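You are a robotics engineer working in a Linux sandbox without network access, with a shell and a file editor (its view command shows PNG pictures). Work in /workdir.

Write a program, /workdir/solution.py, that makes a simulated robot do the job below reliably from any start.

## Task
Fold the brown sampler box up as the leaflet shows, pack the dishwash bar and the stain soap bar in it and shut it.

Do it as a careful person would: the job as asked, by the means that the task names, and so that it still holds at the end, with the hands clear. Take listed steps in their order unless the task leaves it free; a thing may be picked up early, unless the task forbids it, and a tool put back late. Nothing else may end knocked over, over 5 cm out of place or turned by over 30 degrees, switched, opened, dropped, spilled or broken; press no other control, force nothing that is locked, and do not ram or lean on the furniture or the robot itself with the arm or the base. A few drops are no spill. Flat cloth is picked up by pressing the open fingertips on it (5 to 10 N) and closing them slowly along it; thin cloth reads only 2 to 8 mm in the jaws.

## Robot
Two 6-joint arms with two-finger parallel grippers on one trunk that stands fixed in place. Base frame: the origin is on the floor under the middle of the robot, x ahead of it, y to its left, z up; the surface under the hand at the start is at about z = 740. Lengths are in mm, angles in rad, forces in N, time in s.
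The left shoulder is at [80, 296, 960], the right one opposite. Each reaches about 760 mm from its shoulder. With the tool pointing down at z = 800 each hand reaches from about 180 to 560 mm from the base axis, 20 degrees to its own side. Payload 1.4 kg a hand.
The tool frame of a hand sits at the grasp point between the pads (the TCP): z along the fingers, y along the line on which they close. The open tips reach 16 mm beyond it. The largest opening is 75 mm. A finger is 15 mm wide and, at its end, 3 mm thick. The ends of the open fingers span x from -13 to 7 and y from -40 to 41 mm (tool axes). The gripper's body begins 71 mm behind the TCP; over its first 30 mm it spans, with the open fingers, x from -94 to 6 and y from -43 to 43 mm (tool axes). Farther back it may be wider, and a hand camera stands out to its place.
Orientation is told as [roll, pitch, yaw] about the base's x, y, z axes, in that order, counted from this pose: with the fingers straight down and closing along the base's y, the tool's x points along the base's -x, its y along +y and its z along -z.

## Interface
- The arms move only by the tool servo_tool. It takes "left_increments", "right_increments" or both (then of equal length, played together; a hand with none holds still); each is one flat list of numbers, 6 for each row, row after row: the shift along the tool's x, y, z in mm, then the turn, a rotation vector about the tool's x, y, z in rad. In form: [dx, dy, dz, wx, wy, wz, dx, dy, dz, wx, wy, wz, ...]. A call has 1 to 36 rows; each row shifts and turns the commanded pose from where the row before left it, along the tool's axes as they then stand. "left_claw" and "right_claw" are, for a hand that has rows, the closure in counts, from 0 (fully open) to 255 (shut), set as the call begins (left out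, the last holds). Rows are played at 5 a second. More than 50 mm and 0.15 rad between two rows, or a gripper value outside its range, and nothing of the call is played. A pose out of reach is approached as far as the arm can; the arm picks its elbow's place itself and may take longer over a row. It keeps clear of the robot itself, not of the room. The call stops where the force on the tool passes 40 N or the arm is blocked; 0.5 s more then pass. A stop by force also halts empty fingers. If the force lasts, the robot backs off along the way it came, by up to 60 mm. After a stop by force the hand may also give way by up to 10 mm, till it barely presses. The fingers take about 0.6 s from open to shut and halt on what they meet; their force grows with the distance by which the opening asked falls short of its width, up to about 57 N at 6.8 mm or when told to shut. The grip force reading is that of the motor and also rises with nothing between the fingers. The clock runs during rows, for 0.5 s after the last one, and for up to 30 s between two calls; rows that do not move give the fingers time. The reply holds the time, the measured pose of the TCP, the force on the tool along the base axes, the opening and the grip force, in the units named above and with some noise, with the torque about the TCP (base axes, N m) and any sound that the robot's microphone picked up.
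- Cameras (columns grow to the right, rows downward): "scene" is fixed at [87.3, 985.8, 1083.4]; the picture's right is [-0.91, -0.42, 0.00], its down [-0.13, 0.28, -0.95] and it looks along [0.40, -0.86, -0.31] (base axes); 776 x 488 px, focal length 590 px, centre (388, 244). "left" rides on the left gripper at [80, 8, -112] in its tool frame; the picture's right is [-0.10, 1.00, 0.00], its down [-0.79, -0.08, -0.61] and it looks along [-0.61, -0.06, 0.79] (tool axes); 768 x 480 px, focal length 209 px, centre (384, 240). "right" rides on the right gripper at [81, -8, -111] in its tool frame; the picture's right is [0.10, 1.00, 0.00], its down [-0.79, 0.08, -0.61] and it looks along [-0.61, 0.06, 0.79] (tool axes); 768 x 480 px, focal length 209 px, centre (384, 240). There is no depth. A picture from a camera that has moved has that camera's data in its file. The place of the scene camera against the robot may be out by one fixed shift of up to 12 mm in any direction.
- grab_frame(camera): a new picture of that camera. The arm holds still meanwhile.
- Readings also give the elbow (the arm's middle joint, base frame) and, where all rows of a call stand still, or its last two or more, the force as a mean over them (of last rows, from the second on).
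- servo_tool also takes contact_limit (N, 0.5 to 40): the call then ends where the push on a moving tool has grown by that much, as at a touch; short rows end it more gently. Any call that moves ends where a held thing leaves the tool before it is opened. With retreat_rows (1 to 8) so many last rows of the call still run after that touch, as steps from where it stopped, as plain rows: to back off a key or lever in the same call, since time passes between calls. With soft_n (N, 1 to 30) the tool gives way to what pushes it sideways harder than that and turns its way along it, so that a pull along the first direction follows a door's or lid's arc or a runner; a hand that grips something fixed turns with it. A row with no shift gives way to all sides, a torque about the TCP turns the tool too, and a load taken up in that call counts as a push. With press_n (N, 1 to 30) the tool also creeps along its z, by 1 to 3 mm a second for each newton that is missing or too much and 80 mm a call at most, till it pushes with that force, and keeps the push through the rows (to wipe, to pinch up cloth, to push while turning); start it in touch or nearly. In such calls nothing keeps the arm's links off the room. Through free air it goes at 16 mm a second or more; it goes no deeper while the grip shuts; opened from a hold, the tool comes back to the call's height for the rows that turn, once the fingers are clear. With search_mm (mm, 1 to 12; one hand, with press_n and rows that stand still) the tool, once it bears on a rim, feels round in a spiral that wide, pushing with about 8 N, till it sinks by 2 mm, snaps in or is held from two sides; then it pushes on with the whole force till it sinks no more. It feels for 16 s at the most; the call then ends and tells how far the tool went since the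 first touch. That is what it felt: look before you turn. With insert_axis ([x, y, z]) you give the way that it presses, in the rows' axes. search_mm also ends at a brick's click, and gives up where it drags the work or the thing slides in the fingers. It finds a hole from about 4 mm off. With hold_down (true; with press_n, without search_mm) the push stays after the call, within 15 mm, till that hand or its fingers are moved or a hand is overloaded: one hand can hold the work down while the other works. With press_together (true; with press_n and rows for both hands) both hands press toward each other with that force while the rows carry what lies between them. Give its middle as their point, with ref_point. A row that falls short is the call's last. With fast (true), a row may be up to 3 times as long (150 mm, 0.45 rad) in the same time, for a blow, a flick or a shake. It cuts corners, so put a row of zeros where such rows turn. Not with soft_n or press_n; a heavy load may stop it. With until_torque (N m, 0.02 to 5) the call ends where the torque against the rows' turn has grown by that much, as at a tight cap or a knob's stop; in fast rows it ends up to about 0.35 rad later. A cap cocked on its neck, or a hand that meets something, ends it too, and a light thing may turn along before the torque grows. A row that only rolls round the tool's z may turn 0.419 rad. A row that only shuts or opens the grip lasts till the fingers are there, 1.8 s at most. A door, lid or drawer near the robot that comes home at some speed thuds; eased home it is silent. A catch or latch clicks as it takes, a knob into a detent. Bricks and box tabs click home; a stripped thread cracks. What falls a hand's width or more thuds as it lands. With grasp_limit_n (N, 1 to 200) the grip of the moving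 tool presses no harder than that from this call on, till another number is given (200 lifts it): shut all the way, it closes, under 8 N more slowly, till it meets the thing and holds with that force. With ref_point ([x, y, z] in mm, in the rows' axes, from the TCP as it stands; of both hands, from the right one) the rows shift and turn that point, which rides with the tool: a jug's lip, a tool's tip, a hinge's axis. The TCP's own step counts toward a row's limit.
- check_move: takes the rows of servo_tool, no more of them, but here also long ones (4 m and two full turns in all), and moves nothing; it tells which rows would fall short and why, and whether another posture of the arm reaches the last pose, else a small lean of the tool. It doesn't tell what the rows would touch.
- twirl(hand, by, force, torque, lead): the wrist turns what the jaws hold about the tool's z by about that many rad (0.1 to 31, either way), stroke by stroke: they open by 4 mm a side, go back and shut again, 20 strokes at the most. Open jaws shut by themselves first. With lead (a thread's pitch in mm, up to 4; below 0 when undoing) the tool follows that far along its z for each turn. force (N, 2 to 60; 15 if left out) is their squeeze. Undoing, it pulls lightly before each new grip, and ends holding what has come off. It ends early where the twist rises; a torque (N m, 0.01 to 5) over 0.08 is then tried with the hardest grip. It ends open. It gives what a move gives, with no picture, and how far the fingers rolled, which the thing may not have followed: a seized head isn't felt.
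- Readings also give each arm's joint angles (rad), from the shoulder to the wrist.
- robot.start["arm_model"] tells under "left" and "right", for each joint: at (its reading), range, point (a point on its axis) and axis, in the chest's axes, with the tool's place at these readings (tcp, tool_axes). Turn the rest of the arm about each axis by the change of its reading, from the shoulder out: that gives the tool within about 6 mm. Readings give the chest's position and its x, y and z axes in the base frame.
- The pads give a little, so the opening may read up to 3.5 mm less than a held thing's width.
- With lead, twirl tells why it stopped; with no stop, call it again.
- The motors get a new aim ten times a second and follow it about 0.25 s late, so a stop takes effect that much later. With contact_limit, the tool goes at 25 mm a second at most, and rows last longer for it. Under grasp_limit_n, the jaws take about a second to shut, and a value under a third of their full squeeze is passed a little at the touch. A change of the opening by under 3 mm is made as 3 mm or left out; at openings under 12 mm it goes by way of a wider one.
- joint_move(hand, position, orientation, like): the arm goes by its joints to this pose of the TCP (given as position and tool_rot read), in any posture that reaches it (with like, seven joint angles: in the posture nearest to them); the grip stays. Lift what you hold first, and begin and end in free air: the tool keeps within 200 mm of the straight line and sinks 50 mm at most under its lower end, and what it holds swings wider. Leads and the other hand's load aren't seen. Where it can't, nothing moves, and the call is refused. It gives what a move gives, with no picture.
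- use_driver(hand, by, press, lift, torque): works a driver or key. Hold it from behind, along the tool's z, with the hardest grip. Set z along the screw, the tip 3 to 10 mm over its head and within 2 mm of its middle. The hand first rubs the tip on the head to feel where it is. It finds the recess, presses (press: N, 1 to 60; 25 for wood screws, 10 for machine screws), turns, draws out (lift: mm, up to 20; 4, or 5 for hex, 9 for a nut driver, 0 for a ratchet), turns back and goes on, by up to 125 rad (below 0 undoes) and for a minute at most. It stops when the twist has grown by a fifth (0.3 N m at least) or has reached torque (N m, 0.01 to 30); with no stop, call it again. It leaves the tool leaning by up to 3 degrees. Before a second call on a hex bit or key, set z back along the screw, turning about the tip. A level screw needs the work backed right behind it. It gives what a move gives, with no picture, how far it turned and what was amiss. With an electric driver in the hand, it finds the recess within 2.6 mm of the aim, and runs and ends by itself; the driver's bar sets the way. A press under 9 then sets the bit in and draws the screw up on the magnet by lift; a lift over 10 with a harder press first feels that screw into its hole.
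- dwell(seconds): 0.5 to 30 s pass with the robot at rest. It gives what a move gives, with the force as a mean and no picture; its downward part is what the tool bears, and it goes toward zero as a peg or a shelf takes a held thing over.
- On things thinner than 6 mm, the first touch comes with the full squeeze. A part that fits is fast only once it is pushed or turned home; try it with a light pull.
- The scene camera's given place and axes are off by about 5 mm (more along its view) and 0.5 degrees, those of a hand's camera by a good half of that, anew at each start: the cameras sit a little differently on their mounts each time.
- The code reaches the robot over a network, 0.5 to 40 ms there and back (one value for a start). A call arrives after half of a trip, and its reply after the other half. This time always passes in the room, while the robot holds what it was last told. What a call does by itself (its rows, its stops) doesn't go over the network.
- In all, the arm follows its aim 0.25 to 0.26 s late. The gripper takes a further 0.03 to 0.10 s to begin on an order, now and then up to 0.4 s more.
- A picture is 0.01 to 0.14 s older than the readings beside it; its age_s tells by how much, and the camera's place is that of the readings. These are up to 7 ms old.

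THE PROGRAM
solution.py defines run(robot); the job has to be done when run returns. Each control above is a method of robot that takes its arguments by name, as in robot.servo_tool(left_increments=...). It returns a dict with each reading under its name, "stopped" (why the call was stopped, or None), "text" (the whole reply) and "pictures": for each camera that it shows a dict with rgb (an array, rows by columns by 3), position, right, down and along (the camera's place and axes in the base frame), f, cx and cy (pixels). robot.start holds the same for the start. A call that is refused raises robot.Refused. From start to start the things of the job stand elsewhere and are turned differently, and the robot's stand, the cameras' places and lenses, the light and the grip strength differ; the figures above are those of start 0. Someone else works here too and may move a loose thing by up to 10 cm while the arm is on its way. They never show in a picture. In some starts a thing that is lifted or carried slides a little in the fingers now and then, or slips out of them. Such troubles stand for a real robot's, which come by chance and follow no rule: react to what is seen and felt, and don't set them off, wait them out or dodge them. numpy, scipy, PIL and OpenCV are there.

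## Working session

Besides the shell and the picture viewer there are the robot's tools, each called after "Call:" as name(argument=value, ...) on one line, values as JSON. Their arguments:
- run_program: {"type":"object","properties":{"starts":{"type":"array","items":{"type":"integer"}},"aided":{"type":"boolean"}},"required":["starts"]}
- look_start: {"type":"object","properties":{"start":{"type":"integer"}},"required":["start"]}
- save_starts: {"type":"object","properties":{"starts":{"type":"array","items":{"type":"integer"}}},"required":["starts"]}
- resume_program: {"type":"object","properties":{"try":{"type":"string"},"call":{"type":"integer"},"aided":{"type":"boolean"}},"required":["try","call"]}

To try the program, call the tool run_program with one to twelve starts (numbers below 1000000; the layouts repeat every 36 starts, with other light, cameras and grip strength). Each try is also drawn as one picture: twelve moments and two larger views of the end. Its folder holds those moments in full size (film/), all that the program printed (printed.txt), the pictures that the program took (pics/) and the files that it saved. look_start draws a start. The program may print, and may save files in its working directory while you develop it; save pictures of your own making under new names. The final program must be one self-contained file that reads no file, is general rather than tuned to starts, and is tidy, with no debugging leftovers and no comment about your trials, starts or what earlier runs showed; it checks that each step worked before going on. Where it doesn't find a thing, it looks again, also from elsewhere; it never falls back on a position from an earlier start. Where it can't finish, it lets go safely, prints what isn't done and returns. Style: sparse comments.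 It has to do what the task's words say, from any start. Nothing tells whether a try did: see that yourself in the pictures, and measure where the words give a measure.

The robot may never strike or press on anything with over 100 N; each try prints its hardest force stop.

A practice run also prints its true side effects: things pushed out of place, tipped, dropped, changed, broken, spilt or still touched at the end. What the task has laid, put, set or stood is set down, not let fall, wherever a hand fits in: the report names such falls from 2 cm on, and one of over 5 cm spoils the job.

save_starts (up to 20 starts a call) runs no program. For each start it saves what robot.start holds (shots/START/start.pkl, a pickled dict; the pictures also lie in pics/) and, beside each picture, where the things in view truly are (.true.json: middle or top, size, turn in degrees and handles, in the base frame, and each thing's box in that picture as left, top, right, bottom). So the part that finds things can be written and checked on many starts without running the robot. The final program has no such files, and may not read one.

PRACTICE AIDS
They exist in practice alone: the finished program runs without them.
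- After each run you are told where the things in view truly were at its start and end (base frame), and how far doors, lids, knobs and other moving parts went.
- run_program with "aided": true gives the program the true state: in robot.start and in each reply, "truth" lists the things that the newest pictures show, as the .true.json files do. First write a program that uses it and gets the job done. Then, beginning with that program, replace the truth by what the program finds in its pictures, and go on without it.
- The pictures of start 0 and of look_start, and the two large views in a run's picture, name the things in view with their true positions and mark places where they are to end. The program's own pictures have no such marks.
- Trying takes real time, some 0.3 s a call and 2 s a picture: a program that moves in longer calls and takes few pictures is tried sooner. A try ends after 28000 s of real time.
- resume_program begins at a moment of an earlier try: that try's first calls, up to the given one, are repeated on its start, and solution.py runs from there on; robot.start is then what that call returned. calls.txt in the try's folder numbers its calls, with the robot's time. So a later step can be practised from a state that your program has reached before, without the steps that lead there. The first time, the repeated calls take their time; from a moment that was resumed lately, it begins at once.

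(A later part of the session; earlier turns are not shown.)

```bash
cd /workdir && cat dev/ops4.py; wc dev/ops5.py dev/ops.py dev/ctl.py dev/rob.py; ls runs | tail -5
```

```text
from ops3 import *
def hold(R,h,v=25,u=-35,N=14,tilt=20):
    T=R.box()@at([u,v,3],rot(U,-tilt)@aim(-Z,-U),tip())
    R.mv(h,[up(T,90),up(T,8)],claw=255,grip=200); R.settle(h,1); R.mv(h,up(T,-2),step=5); R.here(h); R.mv(h,R.goal[h],F=[0,0,-N],n=2); R.rep('hold',h)
def unhold(R,h):
    R.here(h); T=R.goal[h]; R.mv(h,[T]+[pose(T[:3,3]+d,T[:3,:3]) for d in ([0,15,75],[0,120,110])])
def lift(R,h,r,top=80,ps=15):
    B=R.box(); M=aim(-Z,-U); f=FL['inner']
    P=lambda phi,psi:B@at(chain(phi,0,psi,r)+U*f.hinge[0],rot(-U,phi+psi-90)@M,tip())
    R.mv(h,[P(p,s) for p,s in zip(np.linspace(8,top,8),np.linspace(70,ps,8))],hold=3); R.rep('lift',h)
    R.mv(h,[P(p,s) for p,s in ((68,22),(56,30),(44,36))]); release(R,h,30); R.rep('lifted',h); shot(R)
def rollover(R,h,t0=42,c=38,u=-52,t1=2):
    M=aim(-Z,-U); s=np.sign(M[:,1]@V); B=R.box(); phi,tau,psi=(ang(R,n) for n in ('front','top','inner')); w=(c+2)/np.cos(rad(t0))
    def P(phi,tau,psi,t=t0,w=w,gap=0):
        a=rad(phi+tau+psi); n=np.array([0,-np.sin(a),-np.cos(a)])
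        return B@at(chain(phi,tau,psi,c)+U*u+n*(1.5+gap),rot(U,t)@M,tip(s,w+2))
    def rep(t):
        R.rep(t,h); L=np.linalg.inv(R.box())@R.true(h); print('   ',np.array([ang(R,n) for n in ('front','top','inner')]),'corner',app(L,np.array([-94,0,-71.])),[l for l in R.r['text'].split('\n') if 'click' in l or 'sound' in l])
    T=P(phi,tau,psi,gap=18); R.mv(h,[up(T,50),T],claw=counts(w),grip=200); R.settle(h,1); shot(R)
    R.mv(h,[P(p,tau,q) for p,q in zip(np.linspace(phi,91,6),np.linspace(psi,psi+12,6))]); R.rep('upright',h); shot(R)
    R.mv(h,[P(91,tau,q) for q in np.linspace(psi+12,90,5)[1:]]); R.settle(h,1); R.rep('over',h); shot(R)
    for tau,psi,t in ((5,108,34),(12,122,24),(25,130,14)):
        e=chain(90,tau,psi,c); a=rad(90+tau+psi); w=(e[1]-1.5*np.sin(a)+83)/np.cos(rad(t))-1
        R.mv(h,P(90.5,tau,psi,t,w),claw=counts(w),n=3,off=R.off[h]); R.rep(f'v{tau+psi}',h); shot(R)
    Q=lambda v,z,th,t=0:B@at([u,v,z],rot(U,t)@rot(V,th)@M,np.array([-8,0,16.]))
    R.mv(h,Q(-74,13,8,3),claw=counts(20),n=4); R.settle(h,1); rep('deep')
    R.mv(h,Q(-78.5,12,8),claw=255,n=3,hold=2); rep('squeeze'); shot(R)
    R.mv(h,Q(-78.5,12,13),F=[0,0,-5],claw=255,grip=8,n=3); rep('ease')
    for th in (16,19,22,25):
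        R.mv(h,Q(-78.5,12,th),F=[0,0,-10],n=2); rep(f'th{th}')
    shot(R)
    R.mv(h,R.goal[h],off=R.off[h],claw=counts(14),grip=200,n=2); rep('loose')
    R.here(h); R.mv(h,R.goal[h],claw=counts(30),n=2); R.mv(h,up(R.goal[h],70)); rep('off'); shot(R)
def wall(R,h='right',u=0,z=35,tilt=0):
    B=R.box(); T=B@at([u,-78.2,z],rot(U,tilt)@aim(-Z,-U),tip())
    R.mv(h,[up(T,50),T],claw=counts(36),grip=200); R.settle(h,1); R.mv(h,T,off=R.off[h],claw=255,hold=2); R.rep('wall',h); return B
def letgo(R,h,w=36,d=60):
    R.here(h); R.mv(h,R.goal[h],claw=counts(w),grip=200,n=2); R.mv(h,up(R.goal[h],d))
def flatten(R,h,f,sg,a=174,r=40,w=36,dwell=3,d=-3):
    B=R.box()
    P=lambda t,r=r:f.tool(B,sg,r*np.cos(rad(t))+1.5*np.sin(rad(t)),1.5+r*np.sin(rad(t))-1.5*np.cos(rad(t)),d,w)
    R.mv(h,P(90),claw=counts(w),n=2)
    R.mv(h,[P(t) for t in np.linspace(90,a,9)[1:]]); R.mv(h,P(a),F=[0,0,-7],n=1); R.rep('flat',h); shot(R); R.r=R.robot.dwell(seconds=dwell)
    R.mv(h,[P(t) for t in np.linspace(a,80,8)[1:]]); R.mv(h,up(R.goal[h],45)); R.rep('off',h)
def wing(R,h,n,sg):
    f=FL[n]
    for k in range(4):
        if ang(R,n)>15: break
        pinch(R,h,f,sg)
    B,r=grab(R,h,f,sg,k=8); bend(R,h,f,sg,B,r,90); flatten(R,h,f,sg)
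def bar(R,name,u,h='right'):
    b=things(R.r)[name]; c=np.r_[b['centre'][:2],R.box()[2,3]+3]; a=rad(b['yaw']); d=np.array([np.cos(a),np.sin(a),0]); d*=np.sign(d@(c-[60,-300,c[2]]))
    T=at(c,rot(np.cross(d,Z),12)@aim(-Z,-d),tip()); R.mv(h,[up(R.goal[h],max(0,860-R.goal[h][2,3])),up(T,90),up(T,22)],claw=0,grip=200); R.settle(h,1); R.mv(h,T,off=R.off[h]); R.mv(h,T,off=R.off[h],claw=255,grip=25,hold=4); R.rep('bar',h)
    G=R.box()@at([u,0,7],rot(U,12)@aim(-Z,-V),tip())
    R.mv(h,[up(T,100),up(G,100),up(G,12)]); R.settle(h,1); R.mv(h,up(G,-2),step=6); R.mv(h,R.goal[h],claw=counts(59),grip=200,n=3); R.rep('put',h); R.mv(h,up(G,100))
    print(things(R.r)[name]['centre']); shot(R)
def lidpt(back,lid,s,off=0):
    a=rad(back); b=rad(back+lid); return np.array([0,81.5+58*np.cos(a)+s*np.cos(b)+off*np.sin(b),1.5+58*np.sin(a)+s*np.sin(b)-off*np.cos(b)])
def wall(R,h='right',u=0,z=35,tilt=0,g=30):
    B=R.box(); T=B@at([u,-78.2,z],rot(U,tilt)@aim(-Z,-U),tip())
    R.mv(h,[up(T,50),T],claw=counts(36),grip=200); R.settle(h,1); R.mv(h,T,off=R.off[h],claw=255,grip=g,hold=4); R.rep('wall',h); return np.linalg.inv(B)@T
def pusher(B,back,lid,s,tilt,u=0,off=4): return B@at(lidpt(back,lid,s,off)+U*u,rot(U,-tilt)@aim(-Z,-U),tip())
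def backup(R,G,B,p=20,s=175):
    R.mv('right',B@about([0,-83,-2],U,p)@G); R.rep('pitched','right'); shot(R); h='left'
    P=lambda b,s=s:pusher(B,b,0,s,np.interp(b,[40,90],[42,32]))
    R.mv(h,[up(P(12,220),110),P(12,220),P(10)],claw=255,grip=200); shot(R)
    R.mv(h,P(22)); R.mv('right',B@G,F=[0,0,-5]); shot(R)
    R.mv(h,[P(b) for b in np.linspace(28,94,9)],hold=5); R.rep('back',h); shot(R)
    R.mv(h,[P(b) for b in np.linspace(85,15,7)]+[P(15,215),up(P(15,215),110)]); R.rep('rest',h); shot(R)
def scoop(R,h,f,sg,B,k=20,z0=3,push=2,d1=27):
    K=rad(k); hz=z0+75*np.sin(K)-4; d0=(hz-z0)/np.cos(K); c=np.array([0,81.5,1.5])
    def P(s,d,w,x=0): s=rad(s); return f.tool(B,sg,f.L*np.cos(s)-d*np.sin(K)+x+1.5*np.sin(s),max(z0,f.L*np.sin(s)-d*np.cos(K)),-k,w)
    T=P(0,0,75,8); q=app(np.linalg.inv(B)@T,tip())
    R.mv(h,[pose(T[:3,3]+B[:3,:3]@(app(about(c,U,b),q)-q),T[:3,:3]) for b in (48,32,16,3)],claw=0,grip=200); R.settle(h,1); shot(R)
    R.mv(h,[T,P(0,d0,75,-push)],n=2); R.settle(h,1); R.rep('edge',h); shot(R)
    for s,d in ((12,d0),(24,d0),(38,d0*.6+d1*.4),(54,d1)):
        g=rad(90-k-s); w=d*np.tan(g)+3/np.cos(g); R.mv(h,P(s,d,w,-push),claw=counts(w),n=2); R.rep(f's{s}',h)
    shot(R); R.mv(h,P(90-k,d1,3),claw=255,n=2,hold=1); R.rep('bite',h); return f.L-d1
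def wing(R,h,n,sg,B,k):
    f=FL[n]; r=scoop(R,h,f,sg,B,k); bend(R,h,f,sg,B,r,90); flatten(R,h,f,sg)
def flap(R,h,B,a=135):
    f=FL['flap']; r=scoop(R,h,f,-1,B,25); bend(R,h,f,-1,B,r,a); R.robot.dwell(seconds=5); bend(R,h,f,-1,B,r,90); shot(R)
    P=lambda b,fl:B@at(lidpt(b,0,153.1)+r*np.array([0,np.cos(rad(b+fl)),np.sin(rad(b+fl))]),rot(U,b+fl-90)@aim(-Z,-U),tip())
    R.mv(h,[P(b,80-b/4) for b in np.linspace(5,32,4)]); release(R,h); R.rep('rest',h); shot(R)
def over(R,h,f,sg,B,bs=(42,28,14)):
    T=f.tool(B,sg,f.L-69,12,0,75,False); q=app(np.linalg.inv(B)@T,tip()); c=np.array([0,81.5,1.5])
    R.mv(h,[pose(T[:3,3]+B[:3,:3]@(app(about(c,U,b),q)-q),T[:3,:3]) for b in bs],claw=0,grip=200)
def wing(R,h,n,sg,k=10):
    f=FL[n]; over(R,h,f,sg,R.box())
    for i in range(4):
        if ang(R,n)>15: break
        pinch(R,h,f,sg)
    B,r=grab(R,h,f,sg,k=k); bend(R,h,f,sg,B,r,90); flatten(R,h,f,sg)
def flap(R,h,a=135):
    f=FL['flap']; over(R,h,f,-1,R.box())
    for i in range(4):
        if ang(R,'flap')>15: break
        pinch(R,h,f,-1)
    B,r=grab(R,h,f,-1,k=15); bend(R,h,f,-1,B,r,a); R.robot.dwell(seconds=5); bend(R,h,f,-1,B,r,90); shot(R)
    P=lambda b,fl:B@at(lidpt(b,0,153.1)+r*np.array([0,np.cos(rad(b+fl)),np.sin(rad(b+fl))]),rot(U,b+fl-90)@aim(-Z,-U),tip())
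    R.mv(h,[P(b,80-b/4) for b in np.linspace(5,32,4)]); release(R,h); R.rep('rest',h); shot(R)
def flatten(R,h,f,sg,B,a0=128,a=175,w=37,dwell=3):
    def P(t,dmax=a0-90):
        r=np.interp(t,[a0,a],[37,42]); z=1.5+r*np.sin(rad(t))-1.5*np.cos(rad(t))
        return f.tool(B,sg,r*np.cos(rad(t))+1.5*np.sin(rad(t)),z,min(dmax,np.degrees(np.arcsin(np.clip((z-5)/w,0,1)))),w)
    R.mv(h,P(a0),claw=counts(w),n=3); shot(R)
    R.mv(h,[P(t) for t in np.linspace(a0,a,9)[1:]]); R.mv(h,P(a),F=[0,0,-7],n=1); R.rep('flat',h); shot(R); R.r=R.robot.dwell(seconds=dwell)
    R.mv(h,[P(t,5) for t in np.linspace(a,80,8)[1:]]); R.mv(h,up(R.goal[h],130)); R.rep('off',h)
def wing(R,h,n,sg,k=8):
    f=FL[n]; over(R,h,f,sg,R.box())
    for i in range(4):
        if ang(R,n)>15: break
        pinch(R,h,f,sg)
    B,r=grab(R,h,f,sg,k=k); bend(R,h,f,sg,B,r,128); flatten(R,h,f,sg,B)
def shut(R,h='left',g='right',s=120,ug=-25,ul=30):
    B=R.box(); P=lambda b,l,s,t:pusher(B,b,l,s,t,ul)
    R.mv(h,[up(P(10,0,185,48),130),P(10,0,185,48),P(10,0,s+5,48)],claw=255,grip=200); shot(R)
    R.mv(h,[P(b,0,s+5,np.interp(b,[40,90],[48,30])) for b in np.linspace(18,91,8)]); R.rep('back',h); shot(R)
    R.mv(h,[P(91,l,np.interp(l,[0,60],[s+5,s-10]),np.interp(l,[0,60],[30,20])) for l in (10,20,28,36,44,52,60)]); R.rep('lid60',h); shot(R)
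    B=R.box(); Q=lambda v,z:B@at([ug,v,z],rot(U,35)@aim(-Z,-U),tip()+[0,3*np.sign(aim(-Z,-U)[1,1]),0])
    R.mv(g,[up(Q(-125,70),70),Q(-125,70),Q(-100,68)],claw=255,grip=200); R.settle(g,1)
    R.mv(h,P(91,68,s-15,20)); R.settle(h,1); R.rep('lid68',h); shot(R)
    R.mv(g,Q(-69,72),step=8); R.rep('tuck',g); shot(R)
    R.mv(h,P(91,76,s-15,20),step=5); R.rep('lid76',h); shot(R)
    R.mv(g,[Q(-100,72),up(Q(-130,72),70)]); R.rep('away',g)
    R.mv(h,[P(90,l,s-15,20) for l in (83,90)],F=[0,0,-8],hold=3); R.rep('shut',h); print(R.r['text'].split('heard')[1:]); shot(R)
    leave(R,h); R.r=R.robot.dwell(seconds=5); R.rep('end',h); print({n:round(ang(R,n)) for n in LONG}); shot(R)
  146   559 10253 dev/ops5.py
   63   192  4092 dev/ops.py
   52   182  2875 dev/ctl.py
  103   344  5194 dev/rob.py
  364  1277 22414 total
037_start13
038_start13
039_start13
040_start13
041_start13
```

Call:
run_program(starts=[4,5,2,12], aided=true)

```text
start 4: the program crashed; ended at 126 s after 106 calls; force stops 0; side effects: none; picture: runs/042_start4/film.png
truly, at the start (base frame, mm): brown sampler box middle [494.0, 226.0, 741.0], turned 140.0 degrees; dishwash bar middle [358.0, -318.0, 749.0], turned -124.0 degrees; brown sampler box inside top [493.0, 224.0, 743.0], turned 140.0 degrees; stain soap bar middle [499.0, -303.0, 749.0], turned -93.0 degrees; brown sampler box right back ear middle [336.0, 219.0, 741.0], turned to 0.0 degrees (shut 90.0, open 0.0); brown sampler box back wall middle [422.0, 141.0, 741.0], turned to -0.0 degrees (shut 90.0, open 0.0); brown sampler box right lid wing middle [272.0, 126.0, 741.0], turned to 0.0 degrees (shut 90.0, open 0.0); brown sampler box lid flap middle [289.0, -16.0, 741.0], turned to 0.0 degrees (shut 90.0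, open 0.0); brown sampler box lid middle [354.0, 61.0, 741.0], turned to -0.0 degrees (shut 90.0, open 0.0); brown sampler box right side middle [406.0, 301.0, 741.0], turned to -0.0 degrees (shut 90.0, open 0.0); brown sampler box left lid wing middle [431.0, -9.0, 741.0], turned to 0.0 degrees (shut 90.0, open 0.0); brown sampler box left back ear middle [512.0, 69.0, 741.0], turned to 0.0 degrees (shut 90.0, open 0.0); brown sampler box left side middle [582.0, 151.0, 741.0], turned to -0.0 degrees (shut 90.0, open 0.0); brown sampler box right front ear middle [476.0, 383.0, 741.0], turned to -0.0 degrees (shut 90.0, open 0.0); brown sampler box front wall middle [566.0, 310.0, 741.0], turned to -0.0 degrees (shut 90.0, open 0.0); brown sampler box wall top middle [587.0, 335.0, 741.0], turned to 0.0 degrees (shut 90.0, open 0.0)
truly, at the end (base frame, mm): brown sampler box middle [497.0, 271.0, 742.0], turned 153.0 degrees; dishwash bar middle [358.0, -318.0, 749.0], turned -124.0 degrees; brown sampler box inside top [496.0, 270.0, 743.0], turned 153.0 degrees; stain soap bar middle [499.0, -303.0, 749.0], turned -93.0 degrees; brown sampler box right back ear middle [345.0, 228.0, 742.0], turned to 0.3 degrees (shut 90.0, open 0.0); brown sampler box back wall middle [446.0, 173.0, 742.0], turned to -0.0 degrees (shut 90.0, open 0.0); brown sampler box right side middle [394.0, 324.0, 742.0], turned to 0.4 degrees (shut 90.0, open 0.0); brown sampler box right lid wing middle [304.0, 123.0, 742.0], turned to 0.4 degrees (shut 90.0, open 0.0); brown sampler box lid middle [398.0, 79.0, 741.0], turned to 0.0 degrees (shut 90.0, open 0.0); brown sampler box right front ear middle [443.0, 420.0, 742.0], turned to 0.2 degrees (shut 90.0, open 0.0); brown sampler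 box left back ear middle [551.0, 123.0, 742.0], turned to 0.3 degrees (shut 90.0, open 0.0); brown sampler box front wall middle [547.0, 370.0, 742.0], turned to 0.0 degrees (shut 90.0, open 0.0); brown sampler box left side middle [600.0, 219.0, 742.0], turned to 0.3 degrees (shut 90.0, open 0.0); brown sampler box left lid wing middle [490.0, 28.0, 742.0], turned to 0.3 degrees (shut 90.0, open 0.0); brown sampler box lid flap middle [352.0, -11.0, 742.0], turned to 0.3 degrees (shut 90.0, open 0.0); brown sampler box wall top middle [562.0, 399.0, 742.0], turned to -0.0 degrees (shut 90.0, open 0.0)
truly, parts that move: brown sampler box right back ear turns from 90 (shut) to 0 (open) degrees: 0 at the start, 0 to 0.3 on the way, 0.3 at the end; brown sampler box back wall turns from 90 (shut) to 0 (open) degrees: -0 at the start, -0 to 0.1 on the way, -0 at the end; brown sampler box right lid wing turns from 90 (shut) to 0 (open) degrees: 0 at the start, 0 to 0.4 on the way, 0.4 at the end; brown sampler box lid flap turns from 90 (shut) to 0 (open) degrees: 0 at the start, 0 to 0.3 on the way, 0.3 at the end; brown sampler box lid turns from 90 (shut) to 0 (open) degrees: -0 at the start, -0.1 to -0 on the way, 0 at the end; brown sampler box right side turns from 90 (shut) to 0 (open) degrees: -0 at the start, -0 to 0.4 on the way, 0.4 at the end; brown sampler box left lid wing turns from 90 (shut) to 0 (open) degrees: 0 at the start, 0 to 0.3 on the way, 0.3 at the end; brown sampler box left back ear turns from 90 (shut) to 0 (open) degrees: 0 at the start, 0 to 0.3 on the way, 0.3 at the end
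Traceback (most recent call last):
  File "solution.py", line 1114, in run
    def run(robot): dev_run(robot, main)
                    ~~~~~~~^^^^^^^^^^^^^
  File "solution.py", line 1108, in dev_run
    mark(job, 'end'); pickle.dump(LOG, open('log.pkl', 'wb'))
    ~~~~^^^^^^^^^^^^
  File "solution.py", line 1093, in mark
    pickle.dump((p.calls, p.t, p.truth, job), open(f'mark_{tag}.pkl', 'wb'))
    ~~~~~~~~~~~^^^^^^^^^^^^^^^^^^^^^^^^^^^^^^^^^^^^^^^^^^^^^^^^^^^^^^^^^^^^^
_pickle.PicklingError: Can't pickle <class '<run_path>.Bench'>: import of module '<run_path>' failed

start 5: the program crashed; ended at 115 s after 105 calls; force stops 0; side effects: none; picture: runs/042_start5/film.png
truly, at the start (base frame, mm): brown sampler box middle [489.0, 118.0, 741.0], turned 41.0 degrees; dishwash bar middle [348.0, -279.0, 749.0], turned -180.0 degrees; brown sampler box inside top [487.0, 119.0, 743.0], turned 41.0 degrees; stain soap bar middle [540.0, -249.0, 749.0], turned -45.0 degrees; brown sampler box lid flap middle [279.0, 356.0, 741.0], turned to 0.0 degrees (shut 90.0, open 0.0); brown sampler box right lid wing middle [422.0, 352.0, 741.0], turned to 0.0 degrees (shut 90.0, open 0.0); brown sampler box lid middle [346.0, 280.0, 741.0], turned to -0.0 degrees (shut 90.0, open 0.0); brown sampler box left lid wing middle [265.0, 214.0, 741.0], turned to 0.0 degrees (shut 90.0, open 0.0); brown sampler box back wall middle [415.0, 201.0, 741.0], turned to -0.0 degrees (shut 90.0, open 0.0); brown sampler box right back ear middle [504.0, 275.0, 741.0], turned to 0.0 degrees (shut 90.0, open 0.0); brown sampler box left front ear middle [473.0, -39.0, 741.0], turned to -0.0 degrees (shut 90.0, open 0.0); brown sampler box left side middle [402.0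, 42.0, 741.0], turned to 0.0 degrees (shut 90.0, open 0.0); brown sampler box left back ear middle [331.0, 123.0, 741.0], turned to 0.0 degrees (shut 90.0, open 0.0); brown sampler box wall top middle [583.0, 10.0, 741.0], turned to 0.0 degrees (shut 90.0, open 0.0); brown sampler box inner wall middle [604.0, -14.0, 741.0], turned to 0.0 degrees (shut 90.0, open 0.0); brown sampler box front wall middle [562.0, 35.0, 741.0], turned to -0.0 degrees (shut 90.0, open 0.0)
truly, at the end (base frame, mm): brown sampler box middle [491.0, 144.0, 741.0], turned 35.0 degrees; dishwash bar middle [348.0, -279.0, 749.0], turned -180.0 degrees; brown sampler box inside top [490.0, 146.0, 743.0], turned 35.0 degrees; stain soap bar middle [540.0, -249.0, 749.0], turned -45.0 degrees; brown sampler box back wall middle [427.0, 235.0, 741.0], turned to 0.0 degrees (shut 90.0, open 0.0); brown sampler box left back ear middle [334.0, 166.0, 742.0], turned to 0.1 degrees (shut 90.0, open 0.0); brown sampler box left lid wing middle [279.0, 264.0, 742.0], turned to 0.1 degrees (shut 90.0, open 0.0); brown sampler box lid middle [366.0, 321.0, 741.0], turned to -0.0 degrees (shut 90.0, open 0.0); brown sampler box left side middle [397.0, 78.0, 742.0], turned to 0.1 degrees (shut 90.0, open 0.0); brown sampler box right lid wing middle [449.0, 384.0, 742.0], turned to 0.4 degrees (shut 90.0, open 0.0); brown sampler box lid flap middle [308.0, 403.0, 741.0], turned to -0.0 degrees (shut 90.0, open 0.0); brown sampler box right back ear middle [523.0, 299.0, 742.0], turned to 0.1 degrees (shut 90.0, open 0.0); brown sampler box right side middle [585.0, 211.0, 742.0], turned to 0.1 degrees (shut 90.0, open 0.0); brown sampler box left front ear middle [459.0, -10.0, 742.0], turned to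 -0.0 degrees (shut 90.0, open 0.0); brown sampler box front wall middle [555.0, 54.0, 742.0], turned to 0.0 degrees (shut 90.0, open 0.0); brown sampler box wall top middle [574.0, 28.0, 742.0], turned to 0.0 degrees (shut 90.0, open 0.0)
truly, parts that move: brown sampler box lid flap turns from 90 (shut) to 0 (open) degrees: 0 at the start, 0 to 0 on the way, -0 at the end; brown sampler box right lid wing turns from 90 (shut) to 0 (open) degrees: 0 at the start, 0 to 0.5 on the way, 0.4 at the end; brown sampler box lid turns from 90 (shut) to 0 (open) degrees: -0 at the start, -0 to -0 on the way, -0 at the end; brown sampler box left lid wing turns from 90 (shut) to 0 (open) degrees: 0 at the start, 0 to 0.1 on the way, 0.1 at the end; brown sampler box back wall turns from 90 (shut) to 0 (open) degrees: -0 at the start, -0 to -0 on the way, 0 at the end; brown sampler box right back ear turns from 90 (shut) to 0 (open) degrees: 0 at the start, 0 to 0.1 on the way, 0.1 at the end; brown sampler box left front ear turns from 90 (shut) to 0 (open) degrees: -0 at the start, -0 to -0 on the way, -0 at the end; brown sampler box left side turns from 90 (shut) to 0 (open) degrees: 0 at the start, 0 to 0.1 on the way, 0.1 at the end
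Traceback (most recent call last):
  File "solution.py", line 1114, in run
    def run(robot): dev_run(robot, main)
                    ~~~~~~~^^^^^^^^^^^^^
  File "solution.py", line 1108, in dev_run
    mark(job, 'end'); pickle.dump(LOG, open('log.pkl', 'wb'))
    ~~~~^^^^^^^^^^^^
  File "solution.py", line 1093, in mark
    pickle.dump((p.calls, p.t, p.truth, job), open(f'mark_{tag}.pkl', 'wb'))
    ~~~~~~~~~~~^^^^^^^^^^^^^^^^^^^^^^^^^^^^^^^^^^^^^^^^^^^^^^^^^^^^^^^^^^^^^
_pickle.PicklingError: Can't pickle <class '<run_path>.Bench'>: import of module '<run_path>' failed

start 2: the program crashed; ended at 91 s after 81 calls; force stops 0; side effects: none; picture: runs/042_start2/film.png
truly, at the start (base frame, mm): brown sampler box middle [500.0, 200.0, 741.0], turned -23.0 degrees; dishwash bar middle [493.0, -235.0, 749.0], turned -10.0 degrees; brown sampler box inside top [501.0, 202.0, 743.0], turned -23.0 degrees; stain soap bar middle [634.0, -219.0, 749.0], turned -55.0 degrees; brown sampler box left lid wing middle [491.0, 444.0, 741.0], turned to 0.0 degrees (shut 90.0, open 0.0); brown sampler box left back ear middle [437.0, 345.0, 741.0], turned to 0.0 degrees (shut 90.0, open 0.0); brown sampler box left side middle [394.0, 246.0, 741.0], turned to -0.0 degrees (shut 90.0, open 0.0); brown sampler box lid middle [586.0, 399.0, 741.0], turned to 0.0 degrees (shut 90.0, open 0.0); brown sampler box lid flap middle [625.0, 492.0, 741.0], turned to 0.0 degrees (shut 90.0, open 0.0); brown sampler box back wall middle [544.0, 302.0, 741.0], turned to -0.0 degrees (shut 90.0, open 0.0); brown sampler box left front ear middle [351.0, 147.0, 741.0], turned to -0.0 degrees (shut 90.0, open 0.0)
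truly, at the end (base frame, mm): brown sampler box middle [465.0, 132.0, 741.0], turned -15.0 degrees; dishwash bar middle [493.0, -235.0, 749.0], turned -10.0 degrees; brown sampler box inside top [465.0, 134.0, 743.0], turned -15.0 degrees; stain soap bar middle [634.0, -219.0, 749.0], turned -55.0 degrees; brown sampler box left back ear middle [382.0, 266.0, 742.0], turned to 0.3 degrees (shut 90.0, open 0.0); brown sampler box left side middle [353.0, 162.0, 742.0], turned to 0.2 degrees (shut 90.0, open 0.0); brown sampler box back wall middle [494.0, 239.0, 742.0], turned to 0.0 degrees (shut 90.0, open 0.0); brown sampler box left lid wing middle [422.0, 371.0, 742.0], turned to 0.1 degrees (shut 90.0, open 0.0); brown sampler box lid middle [522.0, 341.0, 741.0], turned to -0.0 degrees (shut 90.0, open 0.0); brown sampler box left front ear middle [325.0, 59.0, 742.0], turned to -0.0 degrees (shut 90.0, open 0.0); brown sampler box front wall middle [436.0, 25.0, 742.0], turned to 0.1 degrees (shut 90.0, open 0.0); brown sampler box right back ear middle [605.0, 205.0, 742.0], turned to 0.2 degrees (shut 90.0, open 0.0); brown sampler box inner wall middle [419.0, -37.0, 742.0], turned to -0.0 degrees (shut 90.0, open 0.0); brown sampler box right side middle [577.0, 102.0, 742.0], turned to 0.4 degrees (shut 90.0, open 0.0); brown sampler box wall top middle [427.0, -6.0, 742.0], turned to -0.0 degrees (shut 90.0, open 0.0); brown sampler box right lid wing middle [624.0, 316.0, 742.0], turned to 0.1 degrees (shut 90.0, open 0.0)
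truly, parts that move: brown sampler box left lid wing turns from 90 (shut) to 0 (open) degrees: 0 at the start, 0 to 0.1 on the way, 0.1 at the end; brown sampler box left back ear turns from 90 (shut) to 0 (open) degrees: 0 at the start, 0 to 0.3 on the way, 0.3 at the end; brown sampler box left side turns from 90 (shut) to 0 (open) degrees: -0 at the start, -0 to 0.2 on the way, 0.2 at the end; brown sampler box lid turns from 90 (shut) to 0 (open) degrees: 0 at the start, -0.1 to 0.1 on the way, -0 at the end; brown sampler box lid flap turns from 90 (shut) to 0 (open) degrees: 0 at the start, 0 to 0 on the way, 0 at the end; brown sampler box back wall turns from 90 (shut) to 0 (open) degrees: -0 at the start, -0 to 0.1 on the way, 0 at the end; brown sampler box left front ear turns from 90 (shut) to 0 (open) degrees: -0 at the start, -0 to -0 on the way, -0 at the end; brown sampler box inner wall turns from 90 (shut) to 0 (open) degrees: 0 at the start, 0 to 0 on the way, -0 at the end
Traceback (most recent call last):
  File "solution.py", line 1114, in run
    def run(robot): dev_run(robot, main)
                    ~~~~~~~^^^^^^^^^^^^^
  File "solution.py", line 1108, in dev_run
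    mark(job, 'end'); pickle.dump(LOG, open('log.pkl', 'wb'))
    ~~~~^^^^^^^^^^^^
  File "solution.py", line 1093, in mark
    pickle.dump((p.calls, p.t, p.truth, job), open(f'mark_{tag}.pkl', 'wb'))
    ~~~~~~~~~~~^^^^^^^^^^^^^^^^^^^^^^^^^^^^^^^^^^^^^^^^^^^^^^^^^^^^^^^^^^^^^
_pickle.PicklingError: Can't pickle <class '<run_path>.Bench'>: import of module '<run_path>' failed

start 12: the program crashed; ended at 100 s after 60 calls; force stops 0; side effects: none; picture: runs/042_start12/film.png
truly, at the start (base frame, mm): brown sampler box middle [475.0, 403.0, 741.0], turned -12.0 degrees; dishwash bar middle [358.0, -131.0, 749.0], turned 162.0 degrees; brown sampler box inside top [475.0, 404.0, 743.0], turned -12.0 degrees; stain soap bar middle [535.0, -122.0, 749.0], turned 120.0 degrees; brown sampler box left front ear middle [339.0, 321.0, 741.0], turned to -0.0 degrees (shut 90.0, open 0.0); brown sampler box left side middle [361.0, 427.0, 741.0], turned to -0.0 degrees (shut 90.0, open 0.0); brown sampler box front wall middle [452.0, 294.0, 741.0], turned to -0.0 degrees (shut 90.0, open 0.0); brown sampler box wall top middle [445.0, 263.0, 741.0], turned to -0.0 degrees (shut 90.0, open 0.0); brown sampler box inner wall middle [438.0, 231.0, 741.0], turned to 0.0 degrees (shut 90.0, open 0.0); brown sampler box left back ear middle [384.0, 532.0, 741.0], turned to 0.0 degrees (shut 90.0, open 0.0); brown sampler box right front ear middle [565.0, 273.0, 741.0], turned to -0.0 degrees (shut 90.0, open 0.0); brown sampler box back wall middle [498.0, 511.0, 741.0], turned to -0.0 degrees (shut 90.0, open 0.0); brown sampler box right side middle [588.0, 379.0, 741.0], turned to -0.0 degrees (shut 90.0, open 0.0); brown sampler box left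 lid wing middle [418.0, 639.0, 741.0], turned to 0.0 degrees (shut 90.0, open 0.0); brown sampler box right back ear middle [610.0, 484.0, 741.0], turned to 0.0 degrees (shut 90.0, open 0.0); brown sampler box lid middle [519.0, 614.0, 741.0], turned to 0.0 degrees (shut 90.0, open 0.0)
truly, at the end (base frame, mm): brown sampler box middle [430.0, 170.0, 742.0], turned -4.0 degrees; dishwash bar middle [358.0, -131.0, 749.0], turned 162.0 degrees; brown sampler box inside top [430.0, 172.0, 743.0], turned -4.0 degrees; stain soap bar middle [535.0, -122.0, 749.0], turned 120.0 degrees; brown sampler box inner wall middle [418.0, -4.0, 742.0], turned to -0.0 degrees (shut 90.0, open 0.0); brown sampler box wall top middle [420.0, 28.0, 742.0], turned to 0.1 degrees (shut 90.0, open 0.0); brown sampler box front wall middle [422.0, 60.0, 742.0], turned to -0.0 degrees (shut 90.0, open 0.0); brown sampler box left front ear middle [307.0, 71.0, 742.0], turned to 0.3 degrees (shut 90.0, open 0.0); brown sampler box left lid wing middle [341.0, 397.0, 742.0], turned to 0.1 degrees (shut 90.0, open 0.0); brown sampler box left back ear middle [323.0, 286.0, 742.0], turned to 0.4 degrees (shut 90.0, open 0.0); brown sampler box right front ear middle [538.0, 55.0, 742.0], turned to 0.3 degrees (shut 90.0, open 0.0); brown sampler box left side middle [315.0, 179.0, 742.0], turned to 0.2 degrees (shut 90.0, open 0.0); brown sampler box lid middle [445.0, 386.0, 742.0], turned to -0.0 degrees (shut 90.0, open 0.0); brown sampler box back wall middle [438.0, 281.0, 742.0], turned to 0.0 degrees (shut 90.0, open 0.0); brown sampler box right side middle [546.0, 162.0, 742.0], turned to 0.4 degrees (shut 90.0, open 0.0); brown sampler box lid flap middle [452.0, 487.0, 742.0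], turned to 0.0 degrees (shut 90.0, open 0.0)
truly, parts that move: brown sampler box left front ear turns from 90 (shut) to 0 (open) degrees: -0 at the start, -0 to 0.3 on the way, 0.3 at the end; brown sampler box left side turns from 90 (shut) to 0 (open) degrees: -0 at the start, -0 to 0.2 on the way, 0.2 at the end; brown sampler box front wall turns from 90 (shut) to 0 (open) degrees: -0 at the start, -0 to 0.2 on the way, -0 at the end; brown sampler box wall top turns from 90 (shut) to 0 (open) degrees: -0 at the start, -0.1 to 0.1 on the way, 0.1 at the end; brown sampler box inner wall turns from 90 (shut) to 0 (open) degrees: 0 at the start, -0.1 to 0 on the way, -0 at the end; brown sampler box left back ear turns from 90 (shut) to 0 (open) degrees: 0 at the start, 0 to 0.4 on the way, 0.4 at the end; brown sampler box right front ear turns from 90 (shut) to 0 (open) degrees: -0 at the start, -0 to 0.3 on the way, 0.3 at the end; brown sampler box back wall turns from 90 (shut) to 0 (open) degrees: -0 at the start, -0 to 0.2 on the way, 0 at the end
Traceback (most recent call last):
  File "solution.py", line 1114, in run
    def run(robot): dev_run(robot, main)
                    ~~~~~~~^^^^^^^^^^^^^
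  File "solution.py", line 1108, in dev_run
    mark(job, 'end'); pickle.dump(LOG, open('log.pkl', 'wb'))
    ~~~~^^^^^^^^^^^^
  File "solution.py", line 1093, in mark
    pickle.dump((p.calls, p.t, p.truth, job), open(f'mark_{tag}.pkl', 'wb'))
    ~~~~~~~~~~~^^^^^^^^^^^^^^^^^^^^^^^^^^^^^^^^^^^^^^^^^^^^^^^^^^^^^^^^^^^^^
_pickle.PicklingError: Can't pickle <class '<run_path>.Bench'>: import of module '<run_path>' failed
```

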